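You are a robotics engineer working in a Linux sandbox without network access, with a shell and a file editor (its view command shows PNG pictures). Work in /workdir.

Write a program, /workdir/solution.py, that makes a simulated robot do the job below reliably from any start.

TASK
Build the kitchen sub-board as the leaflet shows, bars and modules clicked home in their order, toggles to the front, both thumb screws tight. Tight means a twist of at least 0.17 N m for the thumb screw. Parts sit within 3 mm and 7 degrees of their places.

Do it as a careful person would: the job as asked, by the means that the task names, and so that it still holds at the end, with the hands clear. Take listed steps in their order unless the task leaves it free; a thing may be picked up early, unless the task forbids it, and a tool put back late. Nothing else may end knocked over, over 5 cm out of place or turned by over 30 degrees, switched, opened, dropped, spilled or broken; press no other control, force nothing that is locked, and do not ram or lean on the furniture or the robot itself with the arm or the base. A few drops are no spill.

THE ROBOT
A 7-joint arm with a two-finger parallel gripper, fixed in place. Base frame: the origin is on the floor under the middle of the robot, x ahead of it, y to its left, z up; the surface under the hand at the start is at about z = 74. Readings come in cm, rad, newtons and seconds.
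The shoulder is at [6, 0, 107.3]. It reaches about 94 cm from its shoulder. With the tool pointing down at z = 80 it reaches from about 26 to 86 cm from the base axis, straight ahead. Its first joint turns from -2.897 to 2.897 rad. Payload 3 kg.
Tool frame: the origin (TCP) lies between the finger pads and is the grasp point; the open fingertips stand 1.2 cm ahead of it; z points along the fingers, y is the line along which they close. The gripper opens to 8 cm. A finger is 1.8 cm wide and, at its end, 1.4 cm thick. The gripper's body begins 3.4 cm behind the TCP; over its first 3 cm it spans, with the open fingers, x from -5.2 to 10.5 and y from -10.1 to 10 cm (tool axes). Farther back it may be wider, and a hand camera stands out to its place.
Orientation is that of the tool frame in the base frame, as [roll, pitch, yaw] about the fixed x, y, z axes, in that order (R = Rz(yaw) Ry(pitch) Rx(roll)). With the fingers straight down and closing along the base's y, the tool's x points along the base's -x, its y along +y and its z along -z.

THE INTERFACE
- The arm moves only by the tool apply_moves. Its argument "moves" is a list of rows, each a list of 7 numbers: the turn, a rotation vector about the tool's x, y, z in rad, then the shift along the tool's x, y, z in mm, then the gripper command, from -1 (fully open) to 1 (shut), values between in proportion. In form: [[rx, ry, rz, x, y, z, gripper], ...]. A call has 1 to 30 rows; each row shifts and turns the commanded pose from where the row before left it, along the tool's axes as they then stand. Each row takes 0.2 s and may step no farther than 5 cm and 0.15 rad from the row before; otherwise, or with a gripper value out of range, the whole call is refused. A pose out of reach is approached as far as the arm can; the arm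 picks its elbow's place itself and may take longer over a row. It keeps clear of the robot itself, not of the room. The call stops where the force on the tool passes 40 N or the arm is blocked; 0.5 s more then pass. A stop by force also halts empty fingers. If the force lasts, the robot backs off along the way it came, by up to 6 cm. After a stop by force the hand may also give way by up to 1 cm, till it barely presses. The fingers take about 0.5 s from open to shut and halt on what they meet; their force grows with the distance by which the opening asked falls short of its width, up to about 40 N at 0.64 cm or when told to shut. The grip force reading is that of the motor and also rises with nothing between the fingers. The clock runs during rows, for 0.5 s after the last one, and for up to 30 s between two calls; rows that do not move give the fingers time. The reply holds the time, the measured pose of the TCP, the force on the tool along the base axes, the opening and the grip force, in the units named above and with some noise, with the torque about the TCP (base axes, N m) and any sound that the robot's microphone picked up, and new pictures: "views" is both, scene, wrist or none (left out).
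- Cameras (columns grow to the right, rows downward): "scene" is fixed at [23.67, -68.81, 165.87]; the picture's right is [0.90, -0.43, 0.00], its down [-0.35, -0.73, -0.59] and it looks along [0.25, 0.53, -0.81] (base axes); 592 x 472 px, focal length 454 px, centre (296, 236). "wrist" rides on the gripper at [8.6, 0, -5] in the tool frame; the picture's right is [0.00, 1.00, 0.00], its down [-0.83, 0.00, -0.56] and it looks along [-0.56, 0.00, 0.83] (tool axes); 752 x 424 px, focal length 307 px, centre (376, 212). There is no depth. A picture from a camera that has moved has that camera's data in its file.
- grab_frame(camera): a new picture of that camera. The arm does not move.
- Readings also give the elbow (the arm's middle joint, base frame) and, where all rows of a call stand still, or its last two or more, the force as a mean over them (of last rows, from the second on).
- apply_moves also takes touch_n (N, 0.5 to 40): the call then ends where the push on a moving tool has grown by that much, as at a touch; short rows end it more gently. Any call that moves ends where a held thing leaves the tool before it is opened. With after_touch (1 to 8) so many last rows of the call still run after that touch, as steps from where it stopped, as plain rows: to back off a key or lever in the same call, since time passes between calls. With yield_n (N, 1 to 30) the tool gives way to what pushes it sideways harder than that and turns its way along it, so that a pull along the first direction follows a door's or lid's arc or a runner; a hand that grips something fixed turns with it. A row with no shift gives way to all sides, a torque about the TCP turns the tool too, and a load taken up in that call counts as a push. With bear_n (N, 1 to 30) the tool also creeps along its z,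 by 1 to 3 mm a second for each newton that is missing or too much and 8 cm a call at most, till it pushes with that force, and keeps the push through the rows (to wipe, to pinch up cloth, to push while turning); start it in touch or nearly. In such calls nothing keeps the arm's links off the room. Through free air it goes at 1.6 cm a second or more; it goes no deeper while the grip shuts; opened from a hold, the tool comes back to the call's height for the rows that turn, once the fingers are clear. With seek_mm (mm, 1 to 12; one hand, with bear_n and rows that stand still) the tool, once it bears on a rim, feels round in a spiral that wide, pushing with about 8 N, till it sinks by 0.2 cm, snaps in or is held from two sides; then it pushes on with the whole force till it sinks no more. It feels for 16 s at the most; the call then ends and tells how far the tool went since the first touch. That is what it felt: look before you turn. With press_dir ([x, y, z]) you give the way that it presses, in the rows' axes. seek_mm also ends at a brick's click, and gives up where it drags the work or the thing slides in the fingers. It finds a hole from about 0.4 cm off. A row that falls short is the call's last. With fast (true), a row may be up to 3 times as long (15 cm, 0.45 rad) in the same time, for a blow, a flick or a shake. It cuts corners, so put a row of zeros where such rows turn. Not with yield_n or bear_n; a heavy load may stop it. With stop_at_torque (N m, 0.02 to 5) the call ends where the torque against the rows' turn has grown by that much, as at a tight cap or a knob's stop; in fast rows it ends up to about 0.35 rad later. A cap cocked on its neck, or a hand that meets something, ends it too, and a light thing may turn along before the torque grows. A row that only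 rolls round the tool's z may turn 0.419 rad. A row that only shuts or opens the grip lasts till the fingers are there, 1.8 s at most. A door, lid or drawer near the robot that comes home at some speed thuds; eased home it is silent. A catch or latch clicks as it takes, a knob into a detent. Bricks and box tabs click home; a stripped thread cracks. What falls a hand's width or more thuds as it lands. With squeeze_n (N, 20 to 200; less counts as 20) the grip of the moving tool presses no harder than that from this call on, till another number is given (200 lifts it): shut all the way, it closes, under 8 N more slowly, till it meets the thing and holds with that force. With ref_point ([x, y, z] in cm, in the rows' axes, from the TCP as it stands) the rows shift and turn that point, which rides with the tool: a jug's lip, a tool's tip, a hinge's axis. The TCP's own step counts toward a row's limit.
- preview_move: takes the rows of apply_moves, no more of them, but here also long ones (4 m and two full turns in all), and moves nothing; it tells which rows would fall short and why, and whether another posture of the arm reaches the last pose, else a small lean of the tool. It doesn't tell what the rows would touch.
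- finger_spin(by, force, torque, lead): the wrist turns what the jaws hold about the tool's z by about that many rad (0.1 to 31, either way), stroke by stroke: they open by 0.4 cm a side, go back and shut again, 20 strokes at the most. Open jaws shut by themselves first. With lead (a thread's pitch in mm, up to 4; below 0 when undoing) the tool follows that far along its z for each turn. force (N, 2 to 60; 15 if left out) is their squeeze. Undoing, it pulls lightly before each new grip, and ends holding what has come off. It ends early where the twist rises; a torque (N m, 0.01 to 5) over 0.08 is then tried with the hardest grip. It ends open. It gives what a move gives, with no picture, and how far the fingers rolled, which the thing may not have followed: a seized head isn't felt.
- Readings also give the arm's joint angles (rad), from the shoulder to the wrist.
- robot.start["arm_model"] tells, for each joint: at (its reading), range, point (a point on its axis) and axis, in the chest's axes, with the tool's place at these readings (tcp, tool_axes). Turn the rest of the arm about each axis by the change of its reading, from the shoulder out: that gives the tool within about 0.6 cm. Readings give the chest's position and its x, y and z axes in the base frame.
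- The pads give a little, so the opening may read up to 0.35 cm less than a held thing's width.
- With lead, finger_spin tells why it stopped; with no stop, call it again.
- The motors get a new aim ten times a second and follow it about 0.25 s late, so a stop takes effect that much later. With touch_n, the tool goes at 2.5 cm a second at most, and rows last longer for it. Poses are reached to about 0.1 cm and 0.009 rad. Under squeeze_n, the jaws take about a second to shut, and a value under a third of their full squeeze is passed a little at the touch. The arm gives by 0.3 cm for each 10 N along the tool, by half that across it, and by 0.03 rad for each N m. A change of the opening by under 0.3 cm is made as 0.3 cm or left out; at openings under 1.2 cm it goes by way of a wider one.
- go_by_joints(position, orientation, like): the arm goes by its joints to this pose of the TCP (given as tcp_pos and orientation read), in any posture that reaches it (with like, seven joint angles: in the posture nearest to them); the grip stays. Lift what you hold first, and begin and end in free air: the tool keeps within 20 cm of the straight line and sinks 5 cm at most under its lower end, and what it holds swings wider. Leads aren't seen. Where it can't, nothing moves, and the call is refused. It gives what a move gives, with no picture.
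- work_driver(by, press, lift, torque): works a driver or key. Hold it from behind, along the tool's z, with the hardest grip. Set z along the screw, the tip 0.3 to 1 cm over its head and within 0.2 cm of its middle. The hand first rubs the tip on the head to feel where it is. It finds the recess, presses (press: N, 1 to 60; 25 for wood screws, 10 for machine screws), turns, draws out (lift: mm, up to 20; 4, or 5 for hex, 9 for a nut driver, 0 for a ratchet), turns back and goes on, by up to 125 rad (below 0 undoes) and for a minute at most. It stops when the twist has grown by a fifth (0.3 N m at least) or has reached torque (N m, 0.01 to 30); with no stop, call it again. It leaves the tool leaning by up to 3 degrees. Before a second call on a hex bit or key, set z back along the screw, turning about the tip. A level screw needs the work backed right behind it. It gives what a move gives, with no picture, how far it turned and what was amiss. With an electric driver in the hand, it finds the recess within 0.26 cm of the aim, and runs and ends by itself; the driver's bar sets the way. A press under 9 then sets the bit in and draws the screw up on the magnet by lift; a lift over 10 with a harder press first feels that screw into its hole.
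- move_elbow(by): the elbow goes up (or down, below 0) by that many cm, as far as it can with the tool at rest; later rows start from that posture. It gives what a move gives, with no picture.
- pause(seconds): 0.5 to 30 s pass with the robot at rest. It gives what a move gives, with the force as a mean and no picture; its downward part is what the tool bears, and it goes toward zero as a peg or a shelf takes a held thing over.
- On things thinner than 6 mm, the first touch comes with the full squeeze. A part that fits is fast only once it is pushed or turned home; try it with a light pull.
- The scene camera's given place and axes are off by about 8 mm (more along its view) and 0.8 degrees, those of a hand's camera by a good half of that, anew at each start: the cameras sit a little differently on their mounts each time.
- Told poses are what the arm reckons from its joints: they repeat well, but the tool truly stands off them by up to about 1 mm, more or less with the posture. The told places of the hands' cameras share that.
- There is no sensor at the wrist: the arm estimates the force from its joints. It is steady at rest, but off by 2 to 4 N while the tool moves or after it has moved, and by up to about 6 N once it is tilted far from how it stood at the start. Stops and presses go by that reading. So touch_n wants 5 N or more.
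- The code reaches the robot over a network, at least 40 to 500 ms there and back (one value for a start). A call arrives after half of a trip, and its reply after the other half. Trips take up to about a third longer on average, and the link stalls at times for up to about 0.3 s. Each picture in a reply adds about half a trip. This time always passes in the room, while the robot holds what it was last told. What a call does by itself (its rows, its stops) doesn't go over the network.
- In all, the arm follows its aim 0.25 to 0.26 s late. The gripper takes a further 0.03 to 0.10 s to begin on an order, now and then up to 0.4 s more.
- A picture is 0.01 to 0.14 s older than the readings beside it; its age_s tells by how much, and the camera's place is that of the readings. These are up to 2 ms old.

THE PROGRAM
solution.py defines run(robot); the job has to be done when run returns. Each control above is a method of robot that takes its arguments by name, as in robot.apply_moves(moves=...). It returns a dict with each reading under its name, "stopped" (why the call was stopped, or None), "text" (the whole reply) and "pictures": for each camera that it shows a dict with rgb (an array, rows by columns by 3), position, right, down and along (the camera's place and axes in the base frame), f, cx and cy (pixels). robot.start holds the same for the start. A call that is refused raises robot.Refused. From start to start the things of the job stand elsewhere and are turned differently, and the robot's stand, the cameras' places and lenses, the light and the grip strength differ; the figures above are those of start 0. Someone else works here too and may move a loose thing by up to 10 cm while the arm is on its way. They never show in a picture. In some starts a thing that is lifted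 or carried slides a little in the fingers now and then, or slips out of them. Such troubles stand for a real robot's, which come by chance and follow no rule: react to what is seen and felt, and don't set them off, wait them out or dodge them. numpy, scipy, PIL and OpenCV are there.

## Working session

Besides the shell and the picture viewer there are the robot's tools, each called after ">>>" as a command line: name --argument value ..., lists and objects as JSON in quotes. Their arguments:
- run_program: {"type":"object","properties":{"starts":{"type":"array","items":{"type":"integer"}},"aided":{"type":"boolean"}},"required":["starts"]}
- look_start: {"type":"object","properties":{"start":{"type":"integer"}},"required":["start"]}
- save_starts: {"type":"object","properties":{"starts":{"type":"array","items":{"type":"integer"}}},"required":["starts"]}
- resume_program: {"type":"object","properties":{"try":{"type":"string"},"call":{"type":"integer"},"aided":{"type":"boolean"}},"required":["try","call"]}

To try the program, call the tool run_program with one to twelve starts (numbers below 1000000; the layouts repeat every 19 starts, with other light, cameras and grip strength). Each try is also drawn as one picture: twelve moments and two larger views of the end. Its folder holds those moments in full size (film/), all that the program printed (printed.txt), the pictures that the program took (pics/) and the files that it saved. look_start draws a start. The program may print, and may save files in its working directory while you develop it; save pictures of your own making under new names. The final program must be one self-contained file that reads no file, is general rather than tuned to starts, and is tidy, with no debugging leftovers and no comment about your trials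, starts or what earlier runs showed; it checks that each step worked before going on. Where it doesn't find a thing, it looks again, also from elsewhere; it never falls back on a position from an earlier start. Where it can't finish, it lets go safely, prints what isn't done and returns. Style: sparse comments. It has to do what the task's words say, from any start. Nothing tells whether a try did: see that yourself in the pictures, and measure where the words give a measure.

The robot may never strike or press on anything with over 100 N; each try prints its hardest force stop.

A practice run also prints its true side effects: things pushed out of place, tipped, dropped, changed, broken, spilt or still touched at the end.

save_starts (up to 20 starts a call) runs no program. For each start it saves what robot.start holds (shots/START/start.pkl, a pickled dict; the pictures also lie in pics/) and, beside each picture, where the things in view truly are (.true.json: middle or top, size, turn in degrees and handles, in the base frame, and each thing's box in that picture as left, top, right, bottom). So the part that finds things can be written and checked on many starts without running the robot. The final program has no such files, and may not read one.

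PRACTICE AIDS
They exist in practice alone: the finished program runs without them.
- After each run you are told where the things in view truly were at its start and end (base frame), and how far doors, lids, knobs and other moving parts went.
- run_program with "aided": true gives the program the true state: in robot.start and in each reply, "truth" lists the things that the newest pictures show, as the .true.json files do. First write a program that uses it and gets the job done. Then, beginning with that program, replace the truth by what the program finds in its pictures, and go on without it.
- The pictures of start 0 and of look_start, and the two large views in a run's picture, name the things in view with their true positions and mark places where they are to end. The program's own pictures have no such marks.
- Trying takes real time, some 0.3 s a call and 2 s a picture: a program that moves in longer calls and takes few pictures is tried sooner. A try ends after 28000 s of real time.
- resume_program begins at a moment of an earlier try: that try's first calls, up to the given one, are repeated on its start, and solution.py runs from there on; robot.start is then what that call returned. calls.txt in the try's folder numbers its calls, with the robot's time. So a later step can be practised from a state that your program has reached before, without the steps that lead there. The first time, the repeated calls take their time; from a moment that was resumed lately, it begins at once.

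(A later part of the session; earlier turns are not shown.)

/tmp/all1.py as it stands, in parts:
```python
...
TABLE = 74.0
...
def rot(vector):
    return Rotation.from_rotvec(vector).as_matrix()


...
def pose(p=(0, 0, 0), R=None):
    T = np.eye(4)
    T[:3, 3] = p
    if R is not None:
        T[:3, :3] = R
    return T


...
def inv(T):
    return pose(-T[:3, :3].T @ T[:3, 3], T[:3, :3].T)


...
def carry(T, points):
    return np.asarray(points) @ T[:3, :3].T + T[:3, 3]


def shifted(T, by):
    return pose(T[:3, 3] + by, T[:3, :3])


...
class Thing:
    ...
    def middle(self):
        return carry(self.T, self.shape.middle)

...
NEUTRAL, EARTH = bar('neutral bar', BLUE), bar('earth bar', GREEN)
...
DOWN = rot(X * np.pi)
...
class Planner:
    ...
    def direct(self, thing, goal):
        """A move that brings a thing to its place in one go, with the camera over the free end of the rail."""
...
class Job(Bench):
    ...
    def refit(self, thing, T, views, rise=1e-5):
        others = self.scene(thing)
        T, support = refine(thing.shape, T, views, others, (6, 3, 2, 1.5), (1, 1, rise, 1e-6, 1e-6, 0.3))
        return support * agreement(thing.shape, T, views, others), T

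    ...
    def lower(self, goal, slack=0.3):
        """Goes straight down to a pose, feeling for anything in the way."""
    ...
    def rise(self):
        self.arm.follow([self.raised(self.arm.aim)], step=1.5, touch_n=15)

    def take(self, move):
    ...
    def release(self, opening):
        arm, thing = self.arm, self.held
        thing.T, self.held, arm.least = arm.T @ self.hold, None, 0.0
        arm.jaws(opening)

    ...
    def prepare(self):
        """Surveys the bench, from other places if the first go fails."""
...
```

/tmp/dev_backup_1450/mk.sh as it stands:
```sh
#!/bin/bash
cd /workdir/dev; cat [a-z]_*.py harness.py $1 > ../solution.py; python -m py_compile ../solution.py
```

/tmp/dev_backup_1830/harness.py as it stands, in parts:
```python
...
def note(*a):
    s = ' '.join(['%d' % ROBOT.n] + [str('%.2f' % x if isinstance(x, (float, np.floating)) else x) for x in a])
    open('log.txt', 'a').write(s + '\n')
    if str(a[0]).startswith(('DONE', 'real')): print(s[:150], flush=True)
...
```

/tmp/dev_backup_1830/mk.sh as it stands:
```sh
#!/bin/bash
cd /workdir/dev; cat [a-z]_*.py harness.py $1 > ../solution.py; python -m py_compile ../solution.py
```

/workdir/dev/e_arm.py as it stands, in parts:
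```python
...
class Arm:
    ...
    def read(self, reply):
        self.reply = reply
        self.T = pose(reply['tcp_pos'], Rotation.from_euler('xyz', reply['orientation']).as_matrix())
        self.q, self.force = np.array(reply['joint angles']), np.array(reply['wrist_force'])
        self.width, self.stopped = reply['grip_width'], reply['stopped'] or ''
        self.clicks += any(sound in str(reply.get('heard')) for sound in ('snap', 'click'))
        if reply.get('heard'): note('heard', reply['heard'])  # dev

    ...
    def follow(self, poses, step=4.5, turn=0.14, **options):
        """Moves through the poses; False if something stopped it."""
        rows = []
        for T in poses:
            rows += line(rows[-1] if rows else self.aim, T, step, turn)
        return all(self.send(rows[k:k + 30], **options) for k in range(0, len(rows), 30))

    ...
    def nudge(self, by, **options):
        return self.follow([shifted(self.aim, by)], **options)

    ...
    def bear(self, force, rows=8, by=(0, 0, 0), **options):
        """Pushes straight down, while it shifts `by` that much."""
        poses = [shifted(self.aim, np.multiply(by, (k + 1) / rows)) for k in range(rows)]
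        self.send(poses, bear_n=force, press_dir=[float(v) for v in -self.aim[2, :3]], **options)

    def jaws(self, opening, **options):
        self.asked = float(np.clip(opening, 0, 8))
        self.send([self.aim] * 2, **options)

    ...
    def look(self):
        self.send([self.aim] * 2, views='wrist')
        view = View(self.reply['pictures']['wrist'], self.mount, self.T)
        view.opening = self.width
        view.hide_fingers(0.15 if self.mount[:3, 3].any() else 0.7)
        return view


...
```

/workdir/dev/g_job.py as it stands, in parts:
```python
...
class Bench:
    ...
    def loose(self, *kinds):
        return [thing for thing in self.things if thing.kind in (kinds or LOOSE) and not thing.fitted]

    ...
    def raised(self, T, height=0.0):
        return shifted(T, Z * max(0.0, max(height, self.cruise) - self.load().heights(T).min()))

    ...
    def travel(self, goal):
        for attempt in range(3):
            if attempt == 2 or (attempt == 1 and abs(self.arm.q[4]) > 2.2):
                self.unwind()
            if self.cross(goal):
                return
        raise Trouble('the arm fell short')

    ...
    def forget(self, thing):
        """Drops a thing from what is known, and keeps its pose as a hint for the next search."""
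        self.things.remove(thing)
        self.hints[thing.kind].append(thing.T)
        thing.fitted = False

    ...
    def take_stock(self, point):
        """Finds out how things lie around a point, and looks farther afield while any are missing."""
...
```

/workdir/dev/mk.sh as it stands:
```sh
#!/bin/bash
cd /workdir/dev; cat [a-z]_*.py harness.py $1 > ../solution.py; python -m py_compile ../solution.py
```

```bash
cd /workdir; sed -E 's/ +/ /g; s/\[ /[/g; s/ \]/]/g' runs/033_start73/log.txt | awk '$1>=790' | cut -c1-260 | head -60; cat dev/st.py
```

```text
790 short [-0.24 -0.2 0.05] [0. 0. 0.] [0.26 0.49 0.58 1.99 -0.3 0.89 -1.11] [1.03] False
791 elbow [0.26 0.49 0.58 1.99 -0.3 0.89 -1.11] [0.39 0.46 0.45 1.99 -0.21 0.88 -1.18] [25.19, 9.8, 131.81] [23.8, 11.1, 132.31] 132.85
794 TROUBLE DROPPED neutral bar [45.28 42.13 85.44] t=2072
807 anyhow neutral bar [0.67 0.44 0.4 0.23] [0, 24]
807 add neutral bar 0.67 [36.13 38.92 76.32] [-0. -1. 0.01]
807 slide 1.30 [-0. 3.4 0.] [-0. 3.4 0.]
807 == drag neutral bar [36.13 38.92 76.32] [36.04 38.83 78.22] [2.68 2.69 0.]
809 relook 0.75/0.60 [0.11 0. -0.] 0.27
813 dragged [0.09 -0.01 0.05] [1.8 0.4 -1.1] stopped in row 2: the force on the tool passed its limit at 40 N (the readings are from after the stop); the commanded pose is now the measured one
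826 anyhow neutral bar [0.75 0.62 0.6 0.51] [0, 6]
826 add neutral bar 0.75 [36.15 38.96 76.32] [0. -1. 0.]
826 slide 1.30 [3.4 -0. 0.] [3.4 -0. 0.]
826 == drag neutral bar [36.15 38.96 76.32] [36.35 38.87 78.22] [2.69 -2.68 0.]
828 relook 0.65/0.60 [0.06 -0.07 0.] 0.02
832 dragged [0.06 0.01 0.02] [0.6 0.6 0.2] stopped in row 2: the force on the tool passed its limit at 40 N (the readings are from after the stop); the commanded pose is now the measured one
845 anyhow neutral bar [0.79 0.3 0.24 0.23] [0]
845 add neutral bar 0.79 [36.18 38.96 76.29] [-0. -1. 0.]
845 slide 7 [-2.94 -1.7 -0.] [-2.94 -1.7 -0.]
845 == drag neutral bar [36.18 38.96 76.29] [37.89 37.96 78.17] [-3.67 0.98 0.]
847 relook 0.84/0.60 [0.1 -0.02 0.] 0.03
851 dragged [-3.41 0.76 0.08] [6.1 -2.9 6.3] 
863 anyhow neutral bar [0.81 0.37 0.31 0.29] [0]
863 add neutral bar 0.81 [35.73 39.05 76.28] [-0. -1. 0.02]
863 slide 7 [-2.94 1.7 -0.] [-2.94 1.7 -0.]
863 == drag neutral bar [35.73 39.05 76.28] [35.64 39.25 78.19] [-0.99 3.67 0.]
865 relook 0.65/0.60 [-0.4 0.1 0.] 0.14
869 dragged [0.06 0.06 0.08] [1.4 0.7 -0.1] stopped in row 3: the force on the tool passed its limit at 40 N (the readings are from after the stop); the commanded pose is now the measured one
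882 anyhow neutral bar [0.8 0.34 0.29 0.25] [0, 15]
882 add neutral bar 0.80 [35.75 39.08 76.27] [0. -1. 0.02]
882 TROUBLE the neutral bar cannot be taken [36.89 42.8 96.39] t=2429
894 anyhow neutral bar [0.76 0.36 0.31 0.27] [0]
894 add neutral bar 0.76 [35.74 39.08 76.27] [-0.01 -1. 0.01]
894 TROUBLE the neutral bar cannot be taken [37.9 38.92 96.45] t=2492
906 anyhow neutral bar [0.81 0.39 0.29 0.23] [0]
906 add neutral bar 0.81 [35.74 39.07 76.26] [-0. -1. 0.01]
906 TROUBLE the neutral bar cannot be taken [37.89 38.93 96.49] t=2558
918 anyhow neutral bar [0.81 0.36 0.31 0.28] [0]
918 add neutral bar 0.81 [35.73 39.09 76.27] [-0. -1. 0.01]
918 TROUBLE the neutral bar cannot be taken [37.84 38.92 96.56] t=2623
922 elbow [-0.47 -0.5 1.45 2.41 0.66 0.91 0.74] [-0.2 -0.17 1.21 2.45 0.23 0.77 1.04] [-3.21, 13.8, 135.39] [5.11, 8.0, 138.9] 139.35
931 anyhow neutral bar [0.78 0.36 0.27 0.23] [0]
931 add neutral bar 0.78 [35.74 39.08 76.29] [-0. -1. 0.02]
931 TROUBLE the neutral bar cannot be taken [37.84 38.86 96.51] t=2689
935 elbow [-0.48 -0.53 1.46 2.41 0.68 0.93 0.73] [-0.3 -0.22 1.31 2.44 0.31 0.79 0.99] [-3.61, 14.2, 135.09] [3.8, 9.09, 138.6] 139.34
944 anyhow neutral bar [0.81 0.33 0.31 0.29] [0]
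944 add neutral bar 0.81 [35.75 39.1 76.23] [0. 1. 0.02]
944 TROUBLE the neutral bar cannot be taken [37.85 38.83 96.6] t=2757
956 anyhow neutral bar [0.81 0.33 0.33 0.31] [0]
956 add neutral bar 0.81 [35.74 39.08 76.26] [0. 1. 0.01]
956 TROUBLE the neutral bar cannot be taken [37.85 38.88 96.51] t=2822
960 elbow [-0.47 -0.52 1.46 2.41 0.67 0.92 0.73] [-0.24 -0.19 1.25 2.44 0.26 0.78 1.02] [-3.51, 14.0, 135.2] [4.61, 8.39, 138.81] 139.35
969 anyhow neutral bar [0.79 0.3 0.3 0.28] [0]
969 add neutral bar 0.79 [35.75 39.09 76.24] [-0. -1. 0.02]
969 TROUBLE the neutral bar cannot be taken [37.78 38.83 96.6] t=2888
973 elbow [-0.46 -0.52 1.45 2.42 0.66 0.91 0.73] [-0.23 -0.2 1.24 2.45 0.26 0.78 1.02] [-3.51, 13.91, 135.3] [4.4, 8.39, 138.8] 139.37
973 short [0.11 0.22 -0.18] [0. 0. -0.01] [-0.23 -0.2 1.24 2.45 0.26 0.78 1.02] [0.59] True
983 elbow [-0.65 0.46 1.58 2.35 -0.74 0.87 -1.67] [-0.69 0.16 1.59 2.39 -0.38 0.73 -1.92] [22.0, -1.79, 135.71] [15.1, 3.21, 138.52] 138.94
984 anyhow neutral bar [0.81 0.37 0.31 0.29] [0]
984 add neutral bar 0.81 [35.74 39.08 76.23] [0. 1. 0.01]
984 TROUBLE the neutral bar cannot be taken [37.85 39. 96.34] t=2959
from ds import *
def stock(run, n):
    d = pickle.load(open(glob.glob('/workdir/runs/%s/stock%04d.pkl' % (run.replace(':', '_start'), n))[0], 'rb'))
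    vs = []
    for x in d['views']:
        v = View(dict(rgb=x['rgb'], right=X, down=Y, along=Z, position=0 * X, f=x['f'], cx=376, cy=212), d['mount'], x['tool']); v.opening = x['opening']; v.hide_fingers(0.15); vs.append(v)
    things = []
    for n_, T, m, f in d['things']:
        t = Thing(KIND[n_], T, m); t.fitted = f; things.append(t)
    return d, vs, things
if __name__ == '__main__':
    d, vs, things = stock(sys.argv[1], int(sys.argv[2])); half = float(sys.argv[3]) if len(sys.argv) > 3 else 14
    p = np.array(eval(sys.argv[4])) if len(sys.argv) > 4 else d['point']
    print(d['point'], len(vs))
    sheet([crop(v, p, half, 440) for v in views_of(vs, p, 6)], 3)
```

```bash
cd /workdir; for f in runs/03[0-3]_start*/log.txt runs/02[5-9]_start*/log.txt; do grep -E '== drag|dragged' $f | sed -E 's/ +/ /g; s/\[ /[/g; s/ \]/]/g; s/: the force on the tool passed.*//' | sed "s|^|${f:5:11} |" ; done | paste - - | awk -F'\t' '{split($2,a," dragged "); print $1 " => " a[2]}' | cut -c1-200 | sed 's/_start/:/; s/== drag //'
```

```text
032:69 852 16 A breaker [34.74 60.39 75.65] [34.54 60.58 77.93] [-1.3 0.75 0.] => [-1.12 0.83 -0.93] [0.6 -4.5 7.8] 
032:69 870 16 A breaker [33.99 61.34 74.87] [33.38 62.33 76.94] [-1.5 2.6 0.] => [-1.35 2.59 0.05] [0.5 -5.6 7.6] 
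032:69 1046 cover [84.55 38.92 75.94] [80.95 38.9 77.88] [-3. 0. 0.] => [-2.96 -0.08 0.11] [1.7 -2.9 7.] 
032:72 233 earth bar [58.13 36.62 76.25] [58.03 36.52 78.15] [-1.3 -0.75 0.] => [-1.18 -0.68 0.06] [4.3 1.6 7.8] 
032:72 252 earth bar [57.73 36.47 76.25] [57.64 36.37 78.14] [-1.3 -0.75 0.] => [-1.08 -0.79 0.1] [1.5 0.4 7.5] 
032:72 272 earth bar [57.54 36.41 76.26] [57.44 36.31 78.16] [-0. -1.5 0.] => [0.16 -1.4 0.03] [-1.7 -0.5 8.8] 
032:72 291 earth bar [57.96 36.01 76.26] [57.86 35.91 78.15] [-1.5 0. 0.] => [-1.1 -0.02 0.06] [4.9 -1.4 7.] 
032:72 311 earth bar [57.7 36.27 76.27] [57.61 36.17 78.16] [-1.5 0. 0.] => [-1.37 0.12 0.02] [3.3 -2.9 7.] 
032:72 330 earth bar [57.34 36.6 76.29] [57.24 36.5 78.18] [-0. -1.5 0.] => [-0.01 -1.27 0.01] [-0.3 3.8 6.6] 
032:72 349 earth bar [57.63 36.33 76.28] [57.54 36.23 78.18] [-1.5 0. 0.] => [-1.17 -0. 0.03] [3. -2.4 8.4] 
032:72 368 earth bar [57.34 36.61 76.26] [57.25 36.82 78.15] [0.75 -1.3 0.] => [0.7 -1.1 0.06] [-0.4 2. 6.7] 
032:72 387 earth bar [57.92 36.15 76.26] [58.13 35.75 78.15] [0.75 -1.3 0.] => [0.72 -1.36 0.03] [-1.6 2.5 6.1] 
032:72 407 earth bar [58.6 35.45 76.23] [58.51 35.35 78.12] [-1.5 0. 0.] => [-1.24 -0.02 0.09] [5.3 -1.5 7.5] 
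032:72 428 earth bar [58.22 35.7 76.26] [58.13 35.61 78.15] [-1.5 0. 0.] => [-1.24 0.09 0.07] [4.3 -0.6 8.7] 
032:72 448 earth bar [57.92 36.03 76.25] [58.13 35.64 78.14] [0.75 -1.3 0.] => [0.8 -1.18 0.06] [-2.1 1. 6.7] 
032:72 466 earth bar [58.6 35.56 76.21] [58.5 35.46 78.13] [-1.3 -0.75 0.] => [-0.89 -0.42 0.08] [4.6 1.6 6.9] 
032:72 486 earth bar [58.44 35.5 76.29] [58.65 35.4 78.19] [-1.3 0.75 0.] => [-1.29 0.74 0.01] [-0.2 -3.7 7.9] 
032:72 504 earth bar [57.97 36.08 76.3] [58.48 36.29 78.19] [-1.3 -0.75 0.] => [-1.08 -0.69 0.01] [2.6 0. 7.] 
032:72 524 earth bar [57.88 36.06 76.27] [57.18 35.96 78.17] [-1.5 0. 0.] => [-1.31 0.1 0.04] [3.3 -1.8 7.2] 
032:72 543 earth bar [57.53 36.42 76.28] [56.83 36.32 78.18] [-1.5 0. 0.] => [-1.23 -0.01 0.02] [6. 1.7 5.6] 
032:72 563 earth bar [57.25 36.69 76.27] [57.15 36.89 78.16] [0.75 -1.3 0.] => [0.72 -1.38 0.01] [-1.9 2.3 6.5] 
032:72 582 earth bar [57.86 36.15 76.28] [58.67 36.66 78.18] [-1.3 -0.75 0.] => [-1.04 -0.65 0.02] [1.6 0.3 8.] 
032:72 601 earth bar [57.81 36.13 76.28] [58.62 36.63 78.18] [-1.3 -0.75 0.] => [-1.01 -0.65 0.01] [3.3 -0.7 7.6] 
032:72 621 earth bar [57.77 36.16 76.25] [57.68 35.46 78.14] [-0. -1.5 0.] => [-0.04 -1.36 0.08] [1.2 1.8 -0.5] stopped in row 20
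032:72 640 earth bar [58.07 35.94 76.25] [58.87 36.15 78.15] [-1.5 0. 0.] => [-1.43 0.03 0.05] [2.4 -2.2 6.3] 
032:72 659 earth bar [57.7 36.22 76.28] [57.3 37.03 78.18] [0.75 -1.3 0.] => [0.36 -0.22 0.03] [0.7 -0.2 -0.5] stopped in row 9
032:72 677 earth bar [57.9 36.14 76.24] [58.7 36.64 78.13] [-1.3 -0.75 0.] => [-1.21 -0.74 0.02] [3.4 0.6 7.5] 
032:72 698 earth bar [57.79 36.16 76.24] [58.3 36.97 78.13] [-0.75 -1.3 0.] => [-0.69 -1.03 0.04] [-1.2 2.6 8.] 
032:72 717 earth bar [57.82 36.11 76.22] [58.93 36.01 78.12] [-1.5 0. 0.] => [-1.44 0.02 0.11] [3.5 -1.4 7.7] 
032:72 738 earth bar [57.56 36.39 76.28] [57.46 37.2 78.18] [-0. -1.5 0.] => [0.12 -1.26 0.02] [-0.2 4.1 8.4] 
032:72 758 earth bar [57.88 36.05 76.22] [57.78 37.16 78.11] [-0. -1.5 0.] => [0.08 -1.35 0.09] [-0.9 2.1 8.4] 
032:72 778 earth bar [58.2 35.77 76.24] [59. 35.67 78.13] [-1.5 0. 0.] => [-1.15 -0.09 0.05] [4. -1.6 7.6] 
033:71 794 neutral bar [65.14 3.69 76.85] [64.74 3.59 79.26] [-3.8 0.01 0.] => [-3.78 0.02 -1.3] [1.5 -0.4 -0.3] 
033:71 1012 neutral bar [52.27 2.16 76.28] [52.17 2.07 78.19] [-0.01 -6.8 0.] => [-0.03 -2.75 0.07] [0.3 0.7 -0.3] stopped in row 10
033:71 1031 neutral bar [52.55 1.39 76.31] [52.45 1.3 78.21] [1.9 3.29 0.] => [0.4 0.43 0.03] [0.3 0.2 -0.6] stopped in row 5
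033:71 1049 neutral bar [52.66 1.55 76.3] [52.87 1.45 78.2] [3.29 -1.9 0.] => [0.48 -0.27 0.05] [1.1 2.4 -0.5] stopped in row 5
033:71 1067 neutral bar [52.9 1.48 76.29] [53.41 0.78 78.18] [-1.9 3.29 0.] => [-1.31 2.29 0.08] [2.3 -0.3 0.2] stopped in row 16
033:71 1121 neutral bar [52.75 2.37 76.32] [52.65 2.28 78.23] [1.9 3.29 0.] => [0.69 1.08 -0.] [1. -0.1 0.8] stopped in row 9
033:71 1140 neutral bar [53.07 2.91 76.32] [52.97 3.12 78.22] [-1.1 1.91 0.] => [-0.95 2. 0.02] [0.4 -3.6 7.9] 
033:71 1159 neutral bar [52.96 3.67 76.26] [52.86 3.58 78.15] [-1.1 -1.9 0.] => [-0.32 -0.74 0.09] [1.1 -0.3 0.7] stopped in row 9
033:71 1179 neutral bar [52.98 3.41 76.31] [52.88 3.31 78.21] [1.21 0.7 0.] => [0.49 0.24 0.01] [0.3 0.9 -0.6] stopped in row 10
033:71 1197 neutral bar [53.27 3.47 76.25] [53.18 3.68 78.14] [1.9 -3.29 0.] => [0.22 -0.09 0.1] [1.2 0.5 -1.3] stopped in row 3
033:72 681 neutral bar [52.9 46.13 76.78] [52.2 46.33 79.27] [-3.67 0.98 0.] => [-3.6 0.96 -0.59] [0.8 -2.2 3.9] 
033:72 700 neutral bar [52.62 46.3 76.87] [52.22 45.9 79.37] [-2.68 -2.69 0.] => [-2.35 -2.46 -1.81] [3.2 3.5 6.4] 
033:72 874 earth bar [51.24 31.48 76.32] [51.45 31.38 78.26] [-2.69 2.68 0.] => [-2.62 2.45 -0.07] [2.7 -5.9 5.3] 
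033:73 231 grommet [40.96 49.86 76.12] [41.01 49.91 77.82] [-1.13 -1.13 0.] => [-0.98 -0.98 0.01] [3.8 3.1 7.6] 
033:73 252 grommet [39.99 48.95 76.03] [40.04 48.99 77.73] [0.68 -2.51 0.] => [0.65 -2.09 0.1] [-0.9 5.2 6.9] 
033:73 807 neutral bar [36.13 38.92 76.32] [36.04 38.83 78.22] [2.68 2.69 0.] => [0.09 -0.01 0.05] [1.8 0.4 -1.1] stopped in row 2
033:73 826 neutral bar [36.15 38.96 76.32] [36.35 38.87 78.22] [2.69 -2.68 0.] => [0.06 0.01 0.02] [0.6 0.6 0.2] stopped in row 2
033:73 845 neutral bar [36.18 38.96 76.29] [37.89 37.96 78.17] [-3.67 0.98 0.] => [-3.41 0.76 0.08] [6.1 -2.9 6.3] 
033:73 863 neutral bar [35.73 39.05 76.28] [35.64 39.25 78.19] [-0.99 3.67 0.] => [0.06 0.06 0.08] [1.4 0.7 -0.1] stopped in row 3
033:74 600 neutral bar [39.85 45.7 76.77] [39.45 45.3 79.16] [-2.68 -2.7 0.] => [-2.5 -2.51 -2.33] [3.6 3.6 5.4] 
033:74 619 neutral bar [39.52 45.46 76.78] [39.43 45.37 79.3] [0.99 -3.67 0.] => [1.03 -3.58 -0.37] [-1.1 0.5 2.6] 
033:74 637 neutral bar [40.29 44.47 76.91] [40.19 44.37 79.09] [-1.13 -1.13 0.] => [-1.14 -1.13 -0.11] [0.1 1. 7.3] 
033:74 658 neutral bar [40.13 43.83 76.83] [40.34 43.74 78.91] [-0.97 0.26 0.] => [-0.87 0.27 0.09] [2.5 -0.6 8.2] 
033:74 1013 earth bar [42.08 25.82 76.25] [42.28 25.72 78.14] [2.13 -2.12 0.] => [2.03 -2.03 0.1] [-2.4 0.6 9.] 
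033:74 1033 earth bar [43.25 25.28 76.28] [43.16 25.19 78.18] [3.28 0.89 0.] => [3.11 0.78 -0.1] [-0.2 -1. 0.2] 
033:76 591 neutral bar [57.79 -2.69 76.27] [57.69 -2.78 78.16] [0. 1.6 0.] => [0.13 0.01 0.06] [1. -1.6 -0.4] stopped in row 3
025:30 347 earth bar [53.95 45.47 77.27] [54.16 45.37 79.73] [-3. 0. 0.] => [-3.05 -0.07 -0.73] [-0.3 0.1 1.8] 
025:30 367 earth bar [53.16 45.89 77.06] [53.11 45.85 79.67] [-2.6 -1.5 0.] => [-2.64 -1.49 -0.81] [2.7 1.5 6.4] 
025:31 1262 16 A breaker [63.32 54.16 74.87] [63.11 54.35 76.94] [1.3 -0.75 0.] => [1.25 -0.53 0.06] [-0.7 3. 5.6] 
025:31 1471 cover [84.54 38.85 75.95] [80.94 38.83 77.9] [-3. 0. 0.] => [-2.75 0.06 0.04] [3.2 0.8 5.7] 
025:32 465 grommet [56.64 -11.47 76.04] [56.69 -11.42 77.97] [1.5 2.6 0.] => [1.49 2.43 -0.25] [0.6 -3.3 5.6] 
025:32 505 grommet [57.85 -9.72 75.98] [57.89 -9.68 77.71] [0.75 1.3 0.] => [0.74 1.02 -0.01] [-3.4 -3. 8.5] 
025:32 524 grommet [57.95 -9.51 75.97] [57.99 -9.47 77.68] [0.75 1.3 0.] => [0.75 1.12 0.07] [-1. -4.6 5.4] 
025:32 543 grommet [57.93 -9.44 76.05] [57.98 -9.69 77.77] [0. 1.5 0.] => [0.09 1.34 -0.05] [0.9 -4. 5.7] 
026:36 134 grommet [70.01 8.26 75.29] [70.06 8.61 77.8] [-0. -1.5 0.] => [0.07 -1.14 -1.58] [-0.7 4. 7.7] 
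028:50 937 cover [84.55 38.87 75.88] [80.95 38.85 77.83] [-3. 0. 0.] => [-2.9 0.03 0.13] [4. 1.5 6.1] 
```

```bash
cd /workdir/dev; grep -n "exposure" [a-z]_*.py | head -3; cat > x9.py <<'E'
def main(robot):
    job = Job(robot); arm = job.arm
    job.prepare()
    bar = job.loose(NEUTRAL)[0]
    move = job.planner.direct(bar, job.case.T @ job.steps[4].place)
    job.take(move)
    T = job.case.T @ pose((-2, -5.0, 3.2), rot(X * 0.75)) @ inv(job.hold)
    job.travel(job.raised(T)); arm.follow([T], step=1, touch_n=8)
    job.release(arm.width + 1.0); job.forget(bar); job.rise(); arm.asked = 8
    job.take_stock(T[:3, 3])
    bar = job.loose(NEUTRAL)[0]
    note('bar', carry(inv(job.case.T), bar.middle), (inv(job.case.T) @ bar.T)[:3, :3].ravel())
    C = job.case.T[:3, :3]
    k = 0
    for turn in (0, np.pi / 2, 0.5):
        for mode in ('bear', 'slow', 'plain', 'light'):
            k += 1
            by = C[:, 0] * (3 if k % 2 else -3)
            tool = pose(np.r_[bar.middle[:2], TABLE + 2.98 + 1.2], C @ rot(Z * (turn + np.pi)) @ DOWN)
            arm.asked = 8; job.travel(job.raised(tool)); view = arm.look()
            best = max((job.refit(bar, shifted(bar.T, C[:, 0] * d), [view]) for d in np.arange(-3.5, 3.6, 0.5)), key=lambda f: f[0])
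            note('  bar moved', best[0], (best[1] - bar.T)[:3, 3] @ C, carry(inv(job.case.T) @ best[1], bar.shape.middle)); bar.T = best[1]
            tool = pose(np.r_[bar.middle[:2], TABLE + 2.98 + 1.2], tool[:3, :3])
            arm.jaws(0); job.lower(shifted(tool, Z * 0.8), 0.6)
            arm.nudge(-Z * 1.6, step=0.15, touch_n=5)
            note(mode, turn, 'touch', (arm.T - tool)[:3, 3] @ C, arm.force @ C, (arm.aim - arm.T)[2, 3])
            if mode == 'bear': arm.bear(7, 16, by)
            if mode == 'light': arm.bear(4, 16, by)
            if mode == 'slow':
                arm.bear(7, 4); note('   pressed', arm.force @ C, arm.stopped[:30]); arm.bear(7, 30, by)
            if mode == 'plain':
                arm.nudge(-Z * 0.14); note('   pressed', arm.force @ C); arm.nudge(by, step=0.2)
            note('   done', (arm.T - tool)[:3, 3] @ C, arm.force @ C, arm.stopped[:70])
            job.rise()
    print(open('log.txt').read()[-4000:])
E
./mk.sh x9.py
```

```text
d_free.py:146:            merit *= (sunk(kind.shape, T, others) < 0.1) * min(1, exposure((kind.shape, T), views, others) / 0.25)
d_free.py:166:def exposure(body, views, others):
```

>>> run_program --starts '[2,5,6]'

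```text
start 2: the program ran to its end; ended at 484 s after 173 calls; force stops 0; side effects: none; picture: runs/041_start2/film.png
truly, at the start (base frame, cm): cable grommet middle [70.4, 12.6, 75.2], turned -171.0 degrees; cable grommet middle [75.1, 0.0, 75.2], turned 165.0 degrees; cable grommet middle [33.8, 33.5, 75.2], turned 17.0 degrees; cable grommet middle [63.3, 48.0, 75.2], turned -13.0 degrees; board cover middle [82.4, 28.1, 75.9], turned 45.0 degrees; ten amp breaker middle [41.1, 59.9, 77.7], turned -44.0 degrees; twenty amp breaker middle [36.4, 62.4, 77.7], turned -46.0 degrees; sixteen amp breaker middle [34.2, 66.2, 77.7], turned -56.0 degrees; thirty-two amp breaker middle [32.7, 72.8, 77.7], turned -26.0 degrees; blank module middle [26.5, 77.1, 77.3], turned -45.0 degrees; sixteen amp breaker middle [20.2, 76.3, 77.7], turned -37.0 degrees; twenty amp breaker middle [32.9, 52.2, 77.7], turned -37.0 degrees; main switch module middle [21.0, 57.0, 77.7], turned -45.0 degrees; safety switch module middle [18.1, 64.8, 77.7], turned -64.0 degrees; surge arrester carrier middle [8.7, 74.9, 74.9], turned 99.0 degrees; surge cartridge middle [25.9, 45.3, 74.9], turned -165.0 degrees
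truly, at the end (base frame, cm): cable grommet middle [70.4, 12.6, 75.2], turned -171.0 degrees; cable grommet middle [75.1, 0.0, 75.2], turned 165.0 degrees; cable grommet middle [33.8, 33.5, 75.2], turned 17.0 degrees; cable grommet middle [63.3, 48.0, 75.2], turned -13.0 degrees; board cover middle [82.4, 28.1, 75.9], turned 45.0 degrees; ten amp breaker middle [41.1, 59.9, 77.7], turned -44.0 degrees; twenty amp breaker middle [36.4, 62.4, 77.7], turned -46.0 degrees; sixteen amp breaker middle [34.2, 66.2, 77.7], turned -56.0 degrees; thirty-two amp breaker middle [32.7, 72.8, 77.7], turned -26.0 degrees; blank module middle [26.5, 77.1, 77.3], turned -45.0 degrees; sixteen amp breaker middle [20.2, 76.3, 77.7], turned -37.0 degrees; twenty amp breaker middle [32.9, 52.2, 77.7], turned -37.0 degrees; main switch module middle [21.0, 57.0, 77.7], turned -45.0 degrees; safety switch module middle [18.1, 64.8, 77.7], turned -64.0 degrees; surge arrester carrier middle [8.7, 74.9, 74.9], turned 99.0 degrees; surge cartridge middle [25.9, 45.3, 74.9], turned -165.0 degrees
28  1.5 ] 0.09
75    done [ 2.95  0.   -1.6 ] [-1.98 -0.98  6.7 ] 
78   bar moved 0.34 [ 1.47 -0.17  0.  ] [  0.79 -11.7    0.78]
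82 slow 0 touch [ 0.02 -0.05 -0.92] [-0.99 -1.13  3.1 ] 0.14
83    pressed [-0.99 -0.71  2.3 ] 
84    done [-2.95  0.04 -1.6 ] [ 1.21 -1.76  5.9 ] 
87   bar moved 0.38 [-2.44 -0.01 -0.  ] [ -1.66 -11.71   0.78]
91 plain 0 touch [ 0.04 -0.   -0.92] [-0.71 -0.99  2.8 ] 0.19
92    pressed [ 0.36 -0.49  3.  ]
93    done [ 3.1   0.01 -1.02] [-0.42 -0.14  1.6 ] 
97   bar moved 0.37 [-0.11 -0.    0.  ] [ -1.76 -11.71   0.78]
101 light 0 touch [ 0.03  0.08 -0.84] [-0.92  0.64  1.  ] 0.23
102    done [-2.96  0.09 -1.59] [ 1.13 -1.98  4.2 ] 
106   bar moved 0.45 [-0.21 -0.13  0.  ] [ -1.97 -11.84   0.78]
110 bear 1.57 touch [ 0.    0.08 -0.86] [-0.64 -0.35  2.  ] 0.03
111    done [ 3.07  0.14 -1.59] [-2.33 -0.77  5.7 ] 
114   bar moved 0.39 [ 1.94  0.09 -0.  ] [ -0.02 -11.75   0.78]
118 slow 1.57 touch [-0.    0.05 -0.8 ] [-0.85 -0.71  1.5 ] 0.16
119    pressed [-0.85 -0.28  2.5 ] 
120    done [-2.95  0.09 -1.58] [ 1.91 -1.76  7.4 ] 
123   bar moved 0.49 [-2.49  0.19 -0.  ] [ -2.52 -11.56   0.78]
127 plain 1.57 touch [ 0.04  0.06 -0.83] [-1.13  0.57  2.1 ] 0.17
128    pressed [-0.56  0.28  2.2 ]
129    done [ 3.07  0.06 -0.97] [-0.78 -0.49  1.4 ] 
131   short [-0.24  0.08  0.16] [0. 0. 0.] [ 0.97  0.19 -0.15  2.47  0.05  0.48 -0.01] [0.56] False
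133   bar moved 0.51 [ 0.02  0.01 -0.  ] [ -2.5  -11.55   0.78]
136 light 1.57 touch [-0.02  0.05 -0.79] [-0.49 -0.07  2.  ] 0.02
137    done [-3.06  0.07 -1.6 ] [-0.07 -0.92  2.4 ] 
140   bar moved 0.48 [-0.27  0.11 -0.  ] [ -2.77 -11.44   0.78]
144 bear 0.50 touch [ 0.02  0.01 -0.85] [-0.99 -0.71  0.8 ] 0.04
145    done [ 2.87  0.01 -1.59] [-2.9 -1.2  5.3] 
148   bar moved 0.50 [ 1.63  0.01 -0.  ] [ -1.14 -11.43   0.78]
152 slow 0.50 touch [-0.   -0.06 -0.89] [-1.2  -0.49  1.8 ] 0.14
153    pressed [-0.92 -0.63  2.1 ] 
154    done [-2.97  0.04 -1.59] [ 3.54 -2.68  9.6 ] 
157   bar moved 0.49 [-2.36  0.03 -0.  ] [ -3.5  -11.4    0.78]
161 plain 0.50 touch [ 0.03  0.06 -0.79] [-1.13 -0.42  2.5 ] 0.16
162    pressed [-1.41 -1.84  2.2 ]
163    done [ 3.   -0.01 -0.94] [-2.33 -0.78  0.8 ] 
165   short [ 0.19 -0.18  0.19] [ 0. -0. -0.] [ 1.06  0.2  -0.2   2.47  0.08  0.48  1.07] [0.57] False
167   bar moved 0.49 [-0.13 -0.    0.  ] [ -3.64 -11.41   0.78]
171 light 0.50 touch [ 0.1   0.07 -0.81] [-1.98 -0.85  1.5 ] 0.06
172    done [-2.85  0.11 -1.59] [ 1.42 -1.55  3.9 ] 

173 real 212s cpu 68s 647 MB

start 5: the program ran to its end; ended at 678 s after 231 calls; force stops 6, the hardest at 43 N; side effects: none; picture: runs/041_start5/film.png
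truly, at the start (base frame, cm): cable grommet middle [49.8, -0.7, 75.2], turned 17.0 degrees; cable grommet middle [30.8, 26.1, 75.2], turned 159.0 degrees; cable grommet middle [30.9, 16.1, 75.2], turned -116.0 degrees; cable grommet middle [49.9, 25.2, 75.2], turned -129.0 degrees; board cover middle [72.1, 24.2, 75.9], turned 148.0 degrees; ten amp breaker middle [26.7, 61.7, 77.7], turned -54.0 degrees; twenty amp breaker middle [18.4, 59.7, 77.7], turned -42.0 degrees; sixteen amp breaker middle [9.6, 61.9, 77.7], turned -13.0 degrees; thirty-two amp breaker middle [24.4, 69.3, 77.7], turned -61.0 degrees; blank module middle [13.9, 74.4, 74.9], turned -60.0 degrees; sixteen amp breaker middle [6.8, 81.8, 77.7], turned -54.0 degrees; twenty amp breaker middle [16.2, 50.8, 77.7], turned -46.0 degrees; main switch module middle [11.4, 39.9, 77.7], turned -44.0 degrees; safety switch module middle [6.0, 44.9, 77.7], turned -53.0 degrees; surge arrester carrier middle [-10.5, 69.0, 74.9], turned -21.0 degrees; surge cartridge middle [19.9, 30.7, 74.9], turned -3.0 degrees
truly, at the end (base frame, cm): cable grommet middle [49.8, -0.7, 75.2], turned 17.0 degrees; cable grommet middle [30.8, 26.1, 75.2], turned 159.0 degrees; cable grommet middle [30.9, 16.1, 75.2], turned -116.0 degrees; cable grommet middle [49.9, 25.2, 75.2], turned -129.0 degrees; board cover middle [72.1, 24.2, 75.9], turned 148.0 degrees; ten amp breaker middle [26.7, 61.7, 77.7], turned -54.0 degrees; twenty amp breaker middle [18.4, 59.7, 77.7], turned -42.0 degrees; sixteen amp breaker middle [9.6, 61.9, 77.7], turned -13.0 degrees; thirty-two amp breaker middle [24.4, 69.3, 77.7], turned -61.0 degrees; blank module middle [13.9, 74.4, 74.9], turned -60.0 degrees; sixteen amp breaker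 middle [6.8, 81.8, 77.7], turned -54.0 degrees; twenty amp breaker middle [16.2, 50.8, 77.7], turned -46.0 degrees; main switch module middle [11.4, 39.9, 77.7], turned -44.0 degrees; safety switch module middle [6.0, 44.9, 77.7], turned -53.0 degrees; surge arrester carrier middle [-10.5, 69.0, 74.9], turned -21.0 degrees; surge cartridge middle [19.9, 30.7, 74.9], turned -3.0 degrees
  ] [-1.47 -6.39  2.78]
137 slow 0 touch [ 0.01 -0.02 -0.8 ] [0.64 2.05 1.6 ] 0.15
138    pressed [-0.01  3.39  6.8 ] 
139    done [-0.94  0.29 -1.2 ] [0.42 2.12 2.1 ] stopped in row 26: the force on the tool passed its limit at 40 N (the
143   bar moved 0.03 [-0.5  -0.22 -0.  ] [-1.98 -6.61  2.78]
147 plain 0 touch [ 0.01  0.15 -0.68] [ 1.27 -0.28  0.9 ] 0.01
148    pressed [1.41 2.54 2.9 ]
149    done [ 2.91  0.15 -0.68] [-2.47  3.75  2.  ] 
152   bar moved 0.03 [-0.06 -0.18 -0.  ] [-2.04 -6.79  2.78]
156 light 0 touch [0.01 0.02 1.22] [ 0.78 -1.91  0.7 ] -0.01
157    done [-2.95  0.11  1.24] [ 8.9  -0.43  5.81] 
160   bar moved 0.05 [-0.09  0.03 -0.  ] [-2.13 -6.76  2.78]
163 bear 1.57 touch [-0.12 -0.07 -0.94] [ 1.84 -0.99 -0.8 ] 0.23
164    done [ 1.16 -0.02 -1.35] [ 2.05 -0.35  0.  ] stopped in row 9: the force on the tool passed its limit at 40 N (the 
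167   bar moved 0.06 [ 0.37  0.07 -0.  ] [-1.76 -6.69  2.78]
171 slow 1.57 touch [-0.06 -0.01 -0.87] [ 1.41 -0.85  1.3 ] 0.12
172    pressed [ 2.33 -1.2   2.7 ] 
173    done [-0.22 -0.03 -1.26] [ 6.64 -1.    1.91] stopped in row 20: the force on the tool passed its limit at 43 N (the
177   bar moved 0.04 [-0.6   0.08 -0.  ] [-2.36 -6.61  2.78]
182 plain 1.57 touch [-0.06  0.    0.45] [ 0.28  0.71 -0.1 ] 0.00
183    pressed [ 0.99 -0.57  1.7 ]
184    done [2.99 0.   0.25] [ 0.99 -0.85  0.  ] 
188   bar moved 0.05 [-0.49  0.1   0.  ] [-2.85 -6.5   2.78]
192 light 1.57 touch [0.01 0.01 0.44] [ 2.47 -0.36  0.2 ] -0.01
193    done [-2.98  0.09 -1.24] [ 1.55 -2.55  3.  ] 
197   bar moved 0.04 [ 1.37  0.12 -0.  ] [-1.49 -6.38  2.78]
201 bear 0.50 touch [-0.02  0.03 -0.56] [-0.   -0.28  0.3 ] 0.00
202    done [ 2.78  0.36 -1.1 ] [-5.23  8.2   5.4 ] 
206   bar moved 0.04 [-1.42  0.06  0.  ] [-2.91 -6.32  2.78]
210 slow 0.50 touch [-0.04 -0.    1.02] [0.21 0.35 1.3 ] 0.01
211    pressed [-0.64 -0.36  5.8 ] 
212    done [-0.16  0.22  1.07] [ 0.28 -0.57 -0.4 ] stopped in row 4: the force on the tool passed its limit at 40 N (the 
216   bar moved 0.03 [ 0.94  0.09 -0.  ] [-1.97 -6.23  2.78]
220 plain 0.50 touch [-0.05  0.08 -0.78] [1.13 0.71 1.5 ] -0.02
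221    pressed [0.21 2.33 3.5 ]
222    done [ 2.99  0.11 -0.84] [-3.32  3.61  2.4 ] 
225   bar moved 0.03 [-1.03  0.11  0.  ] [-3.   -6.12  2.78]
229 light 0.50 touch [-0.   -0.03  0.43] [ 0.71 -0.71  0.5 ] -0.01
230    done [-0.42 -0.03  0.46] [ 1.48 -3.04  1.7 ] stopped in row 4: the force on the tool passed its limit at 40 N (the 

231 real 296s cpu 100s 651 MB

start 6: the program ran to its end; ended at 188 s after 62 calls; force stops 0; side effects: board neutral is still touched; picture: runs/041_start6/film.png
truly, at the start (base frame, cm): cable grommet middle [35.7, 21.5, 75.2], turned -160.0 degrees; cable grommet middle [66.0, 7.2, 75.2], turned 62.0 degrees; cable grommet middle [58.0, 1.1, 75.2], turned 70.0 degrees; cable grommet middle [62.7, -3.6, 75.2], turned -117.0 degrees; board cover middle [75.5, 22.7, 75.9], turned -60.0 degrees; ten amp breaker middle [35.8, 53.9, 77.7], turned -45.0 degrees; twenty amp breaker middle [33.6, 59.5, 77.7], turned -60.0 degrees; sixteen amp breaker middle [30.5, 64.7, 77.7], turned -44.0 degrees; thirty-two amp breaker middle [32.1, 75.3, 77.7], turned -50.0 degrees; blank module middle [24.1, 67.0, 77.3], turned -50.0 degrees; sixteen amp breaker middle [14.6, 72.7, 77.7], turned -77.0 degrees; twenty amp breaker middle [26.9, 48.1, 77.7], turned -45.0 degrees; main switch module middle [23.0, 55.6, 77.7], turned -49.0 degrees; safety switch module middle [17.7, 58.8, 77.7], turned -53.0 degrees; surge arrester carrier middle [24.6, 35.8, 74.9], turned -112.0 degrees; surge cartridge middle [16.7, 44.4, 74.9], turned -179.0 degrees
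truly, at the end (base frame, cm): cable grommet middle [35.7, 21.5, 75.2], turned -160.0 degrees; cable grommet middle [58.0, 1.1, 75.2], turned 70.0 degrees; cable grommet middle [62.7, -3.6, 75.2], turned -117.0 degrees; board cover middle [75.5, 22.7, 75.9], turned -60.0 degrees; ten amp breaker middle [35.8, 53.9, 77.7], turned -45.0 degrees; twenty amp breaker middle [33.6, 59.5, 77.7], turned -60.0 degrees; sixteen amp breaker middle [30.5, 64.7, 77.7], turned -44.0 degrees; thirty-two amp breaker middle [32.1, 75.3, 77.7], turned -50.0 degrees; blank module middle [24.1, 67.0, 77.3], turned -50.0 degrees; sixteen amp breaker middle [14.6, 72.7, 77.7], turned -77.0 degrees; twenty amp breaker middle [26.9, 48.1, 77.7], turned -45.0 degrees; main switch module middle [23.0, 55.6, 77.7], turned -49.0 degrees; safety switch module middle [17.7, 58.8, 77.7], turned -53.0 degrees; surge arrester carrier middle [24.6, 35.8, 74.9], turned -112.0 degrees; surge cartridge middle [16.7, 44.4, 74.9], turned -179.0 degrees; neutral bar middle [39.5, 35.3, 90.5], turned 135.0 degrees
.raised(T)); arm.follow([T], step=1, touch_n=8)
    ~~~~~~~~~~^^^^^^^^^^^^^^^
  File "solution.py", line 1798, in travel
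    raise Trouble('the arm fell short')
<run_path>.Trouble: the arm fell short

62 real 122s cpu 43s 449 MB
```

```bash
cd /workdir; tail -22 runs/041_start6/log.txt | cut -c1-200 | head -12; head -30 runs/041_start5/log.txt | cut -c1-200
```

```text
41 case 0.76 [44.89 37.83 74.02] [-0.26 -0.2  -0.21] 14 5
41 add screw block 0.55 [ 8.31 49.97 75.  ] [ 0. -0.  1.]
41 found 23 [0.   0.   0.6  0.6  0.6  0.6  0.6  0.6  0.6  0.6  0.6  0.6  0.45 0.6  0.6  0.6  0.56 0.56 0.52 0.47 0.6  0.6  0.55]
43   relook 0.47/0.45 [ 0.11 -0.14  0.  ] 0.13
46   second 0.40 [-0.1   0.16 -0.23] 0.01
47   width 1.31 27.90 off [ 0.51 -0.61 -0.32] [-0.06  0.11 -0.05]
52   short [-0.   -0.03 -2.32] [ 0.   -0.01 -0.  ] [ 1.02  0.15 -0.2   2.83  0.01 -0.58  1.62] [-1.] True
56   short [-0.1   0.   -2.26] [ 0. -0.  0.] [ 1.02  0.15 -0.2   2.83  0.   -0.58  1.62] [-1.] True
58   unwound 0.35 [24.88 21.29 87.83] [ 0.97 -0.18 -0.15  2.82  0.01  0.9   1.61]
61   short [-0.13 -0.09 -2.45] [-0.  0. -0.] [ 1.09  0.15 -0.27  2.82 -0.01 -0.58  1.63] [-1.] True
62 Traceback (most recent call last):
  File "solution.py", line 2481, in run
41 pads [-0.1  -0.36  0.43] [ 0.25 -0.07  0.   -0.04 -0.04 -0.    0.03  0.1 ]
41 case 0.75 [34.26 41.4  74.03] [-0.07  0.26  0.01] 14 5
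41 add screw block 0.51 [-3.49 56.19 74.99] [-0.  0.  1.]
41 found 23 [0.   0.   0.6  0.6  0.56 0.6  0.6  0.6  0.6  0.6  0.59 0.6  0.45 0.52 0.6  0.6  0.6  0.59 0.5  0.45 0.6  0.6  0.51]
44   relook 0.52/0.45 [0.03 0.44 0.  ] 0.35
47   second 0.43 [-0.19  0.18  0.1 ] 0.02
48   width 1.33 23.80 off [ 0.5   0.58 -0.48] [-0.06  0.23 -0.01]
53   short [-1.39 -0.1  -0.23] [0.03 0.03 0.04] [ 2.28  0.41 -1.11  2.88  0.06 -0.58 -1.07] [0.32] True
54   elbow [ 2.28  0.41 -1.11  2.88  0.06 -0.58 -1.07] [ 2.28  0.41 -1.11  2.88  0.06 -0.58 -1.07] [1.21, 17.01, 134.8] [1.21, 17.01, 134.8] 138.68
70 anyhow neutral bar [0.37 0.16 0.16 0.16] [1]
110 anyhow neutral bar [0.38 0.28 0.13 0.1 ] [1]
121 anyhow neutral bar [0.52 0.38 0.29 0.28] [4]
121 add neutral bar 0.52 [28.51 37.76 76.81] [ 0.01 -0.05  1.  ]
121 bar [-1.5  -6.64  2.78] [-0.99 -0.13 -0.    0.13 -0.99 -0.05  0.01 -0.05  1.  ]
124   bar moved 0.42 [ 0.18 -0.02 -0.  ] [-1.32 -6.66  2.78]
128 bear 0 touch [-0.    0.14 -0.6 ] [0.07 0.35 1.8 ] -0.01
129    done [ 2.84  0.36 -0.97] [-2.97  8.06  5.1 ] 
133   bar moved 0.14 [-0.15  0.28 -0.  ] [-1.47 -6.39  2.78]
137 slow 0 touch [ 0.01 -0.02 -0.8 ] [0.64 2.05 1.6 ] 0.15
138    pressed [-0.01  3.39  6.8 ] 
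139    done [-0.94  0.29 -1.2 ] [0.42 2.12 2.1 ] stopped in row 26: the force on the tool passed its limit at 40 N (the
143   bar moved 0.03 [-0.5  -0.22 -0.  ] [-1.98 -6.61  2.78]
147 plain 0 touch [ 0.01  0.15 -0.68] [ 1.27 -0.28  0.9 ] 0.01
148    pressed [1.41 2.54 2.9 ]
149    done [ 2.91  0.15 -0.68] [-2.47  3.75  2.  ] 
152   bar moved 0.03 [-0.06 -0.18 -0.  ] [-2.04 -6.79  2.78]
156 light 0 touch [0.01 0.02 1.22] [ 0.78 -1.91  0.7 ] -0.01
157    done [-2.95  0.11  1.24] [ 8.9  -0.43  5.81] 
160   bar moved 0.05 [-0.09  0.03 -0.  ] [-2.13 -6.76  2.78]
163 bear 1.57 touch [-0.12 -0.07 -0.94] [ 1.84 -0.99 -0.8 ] 0.23
```

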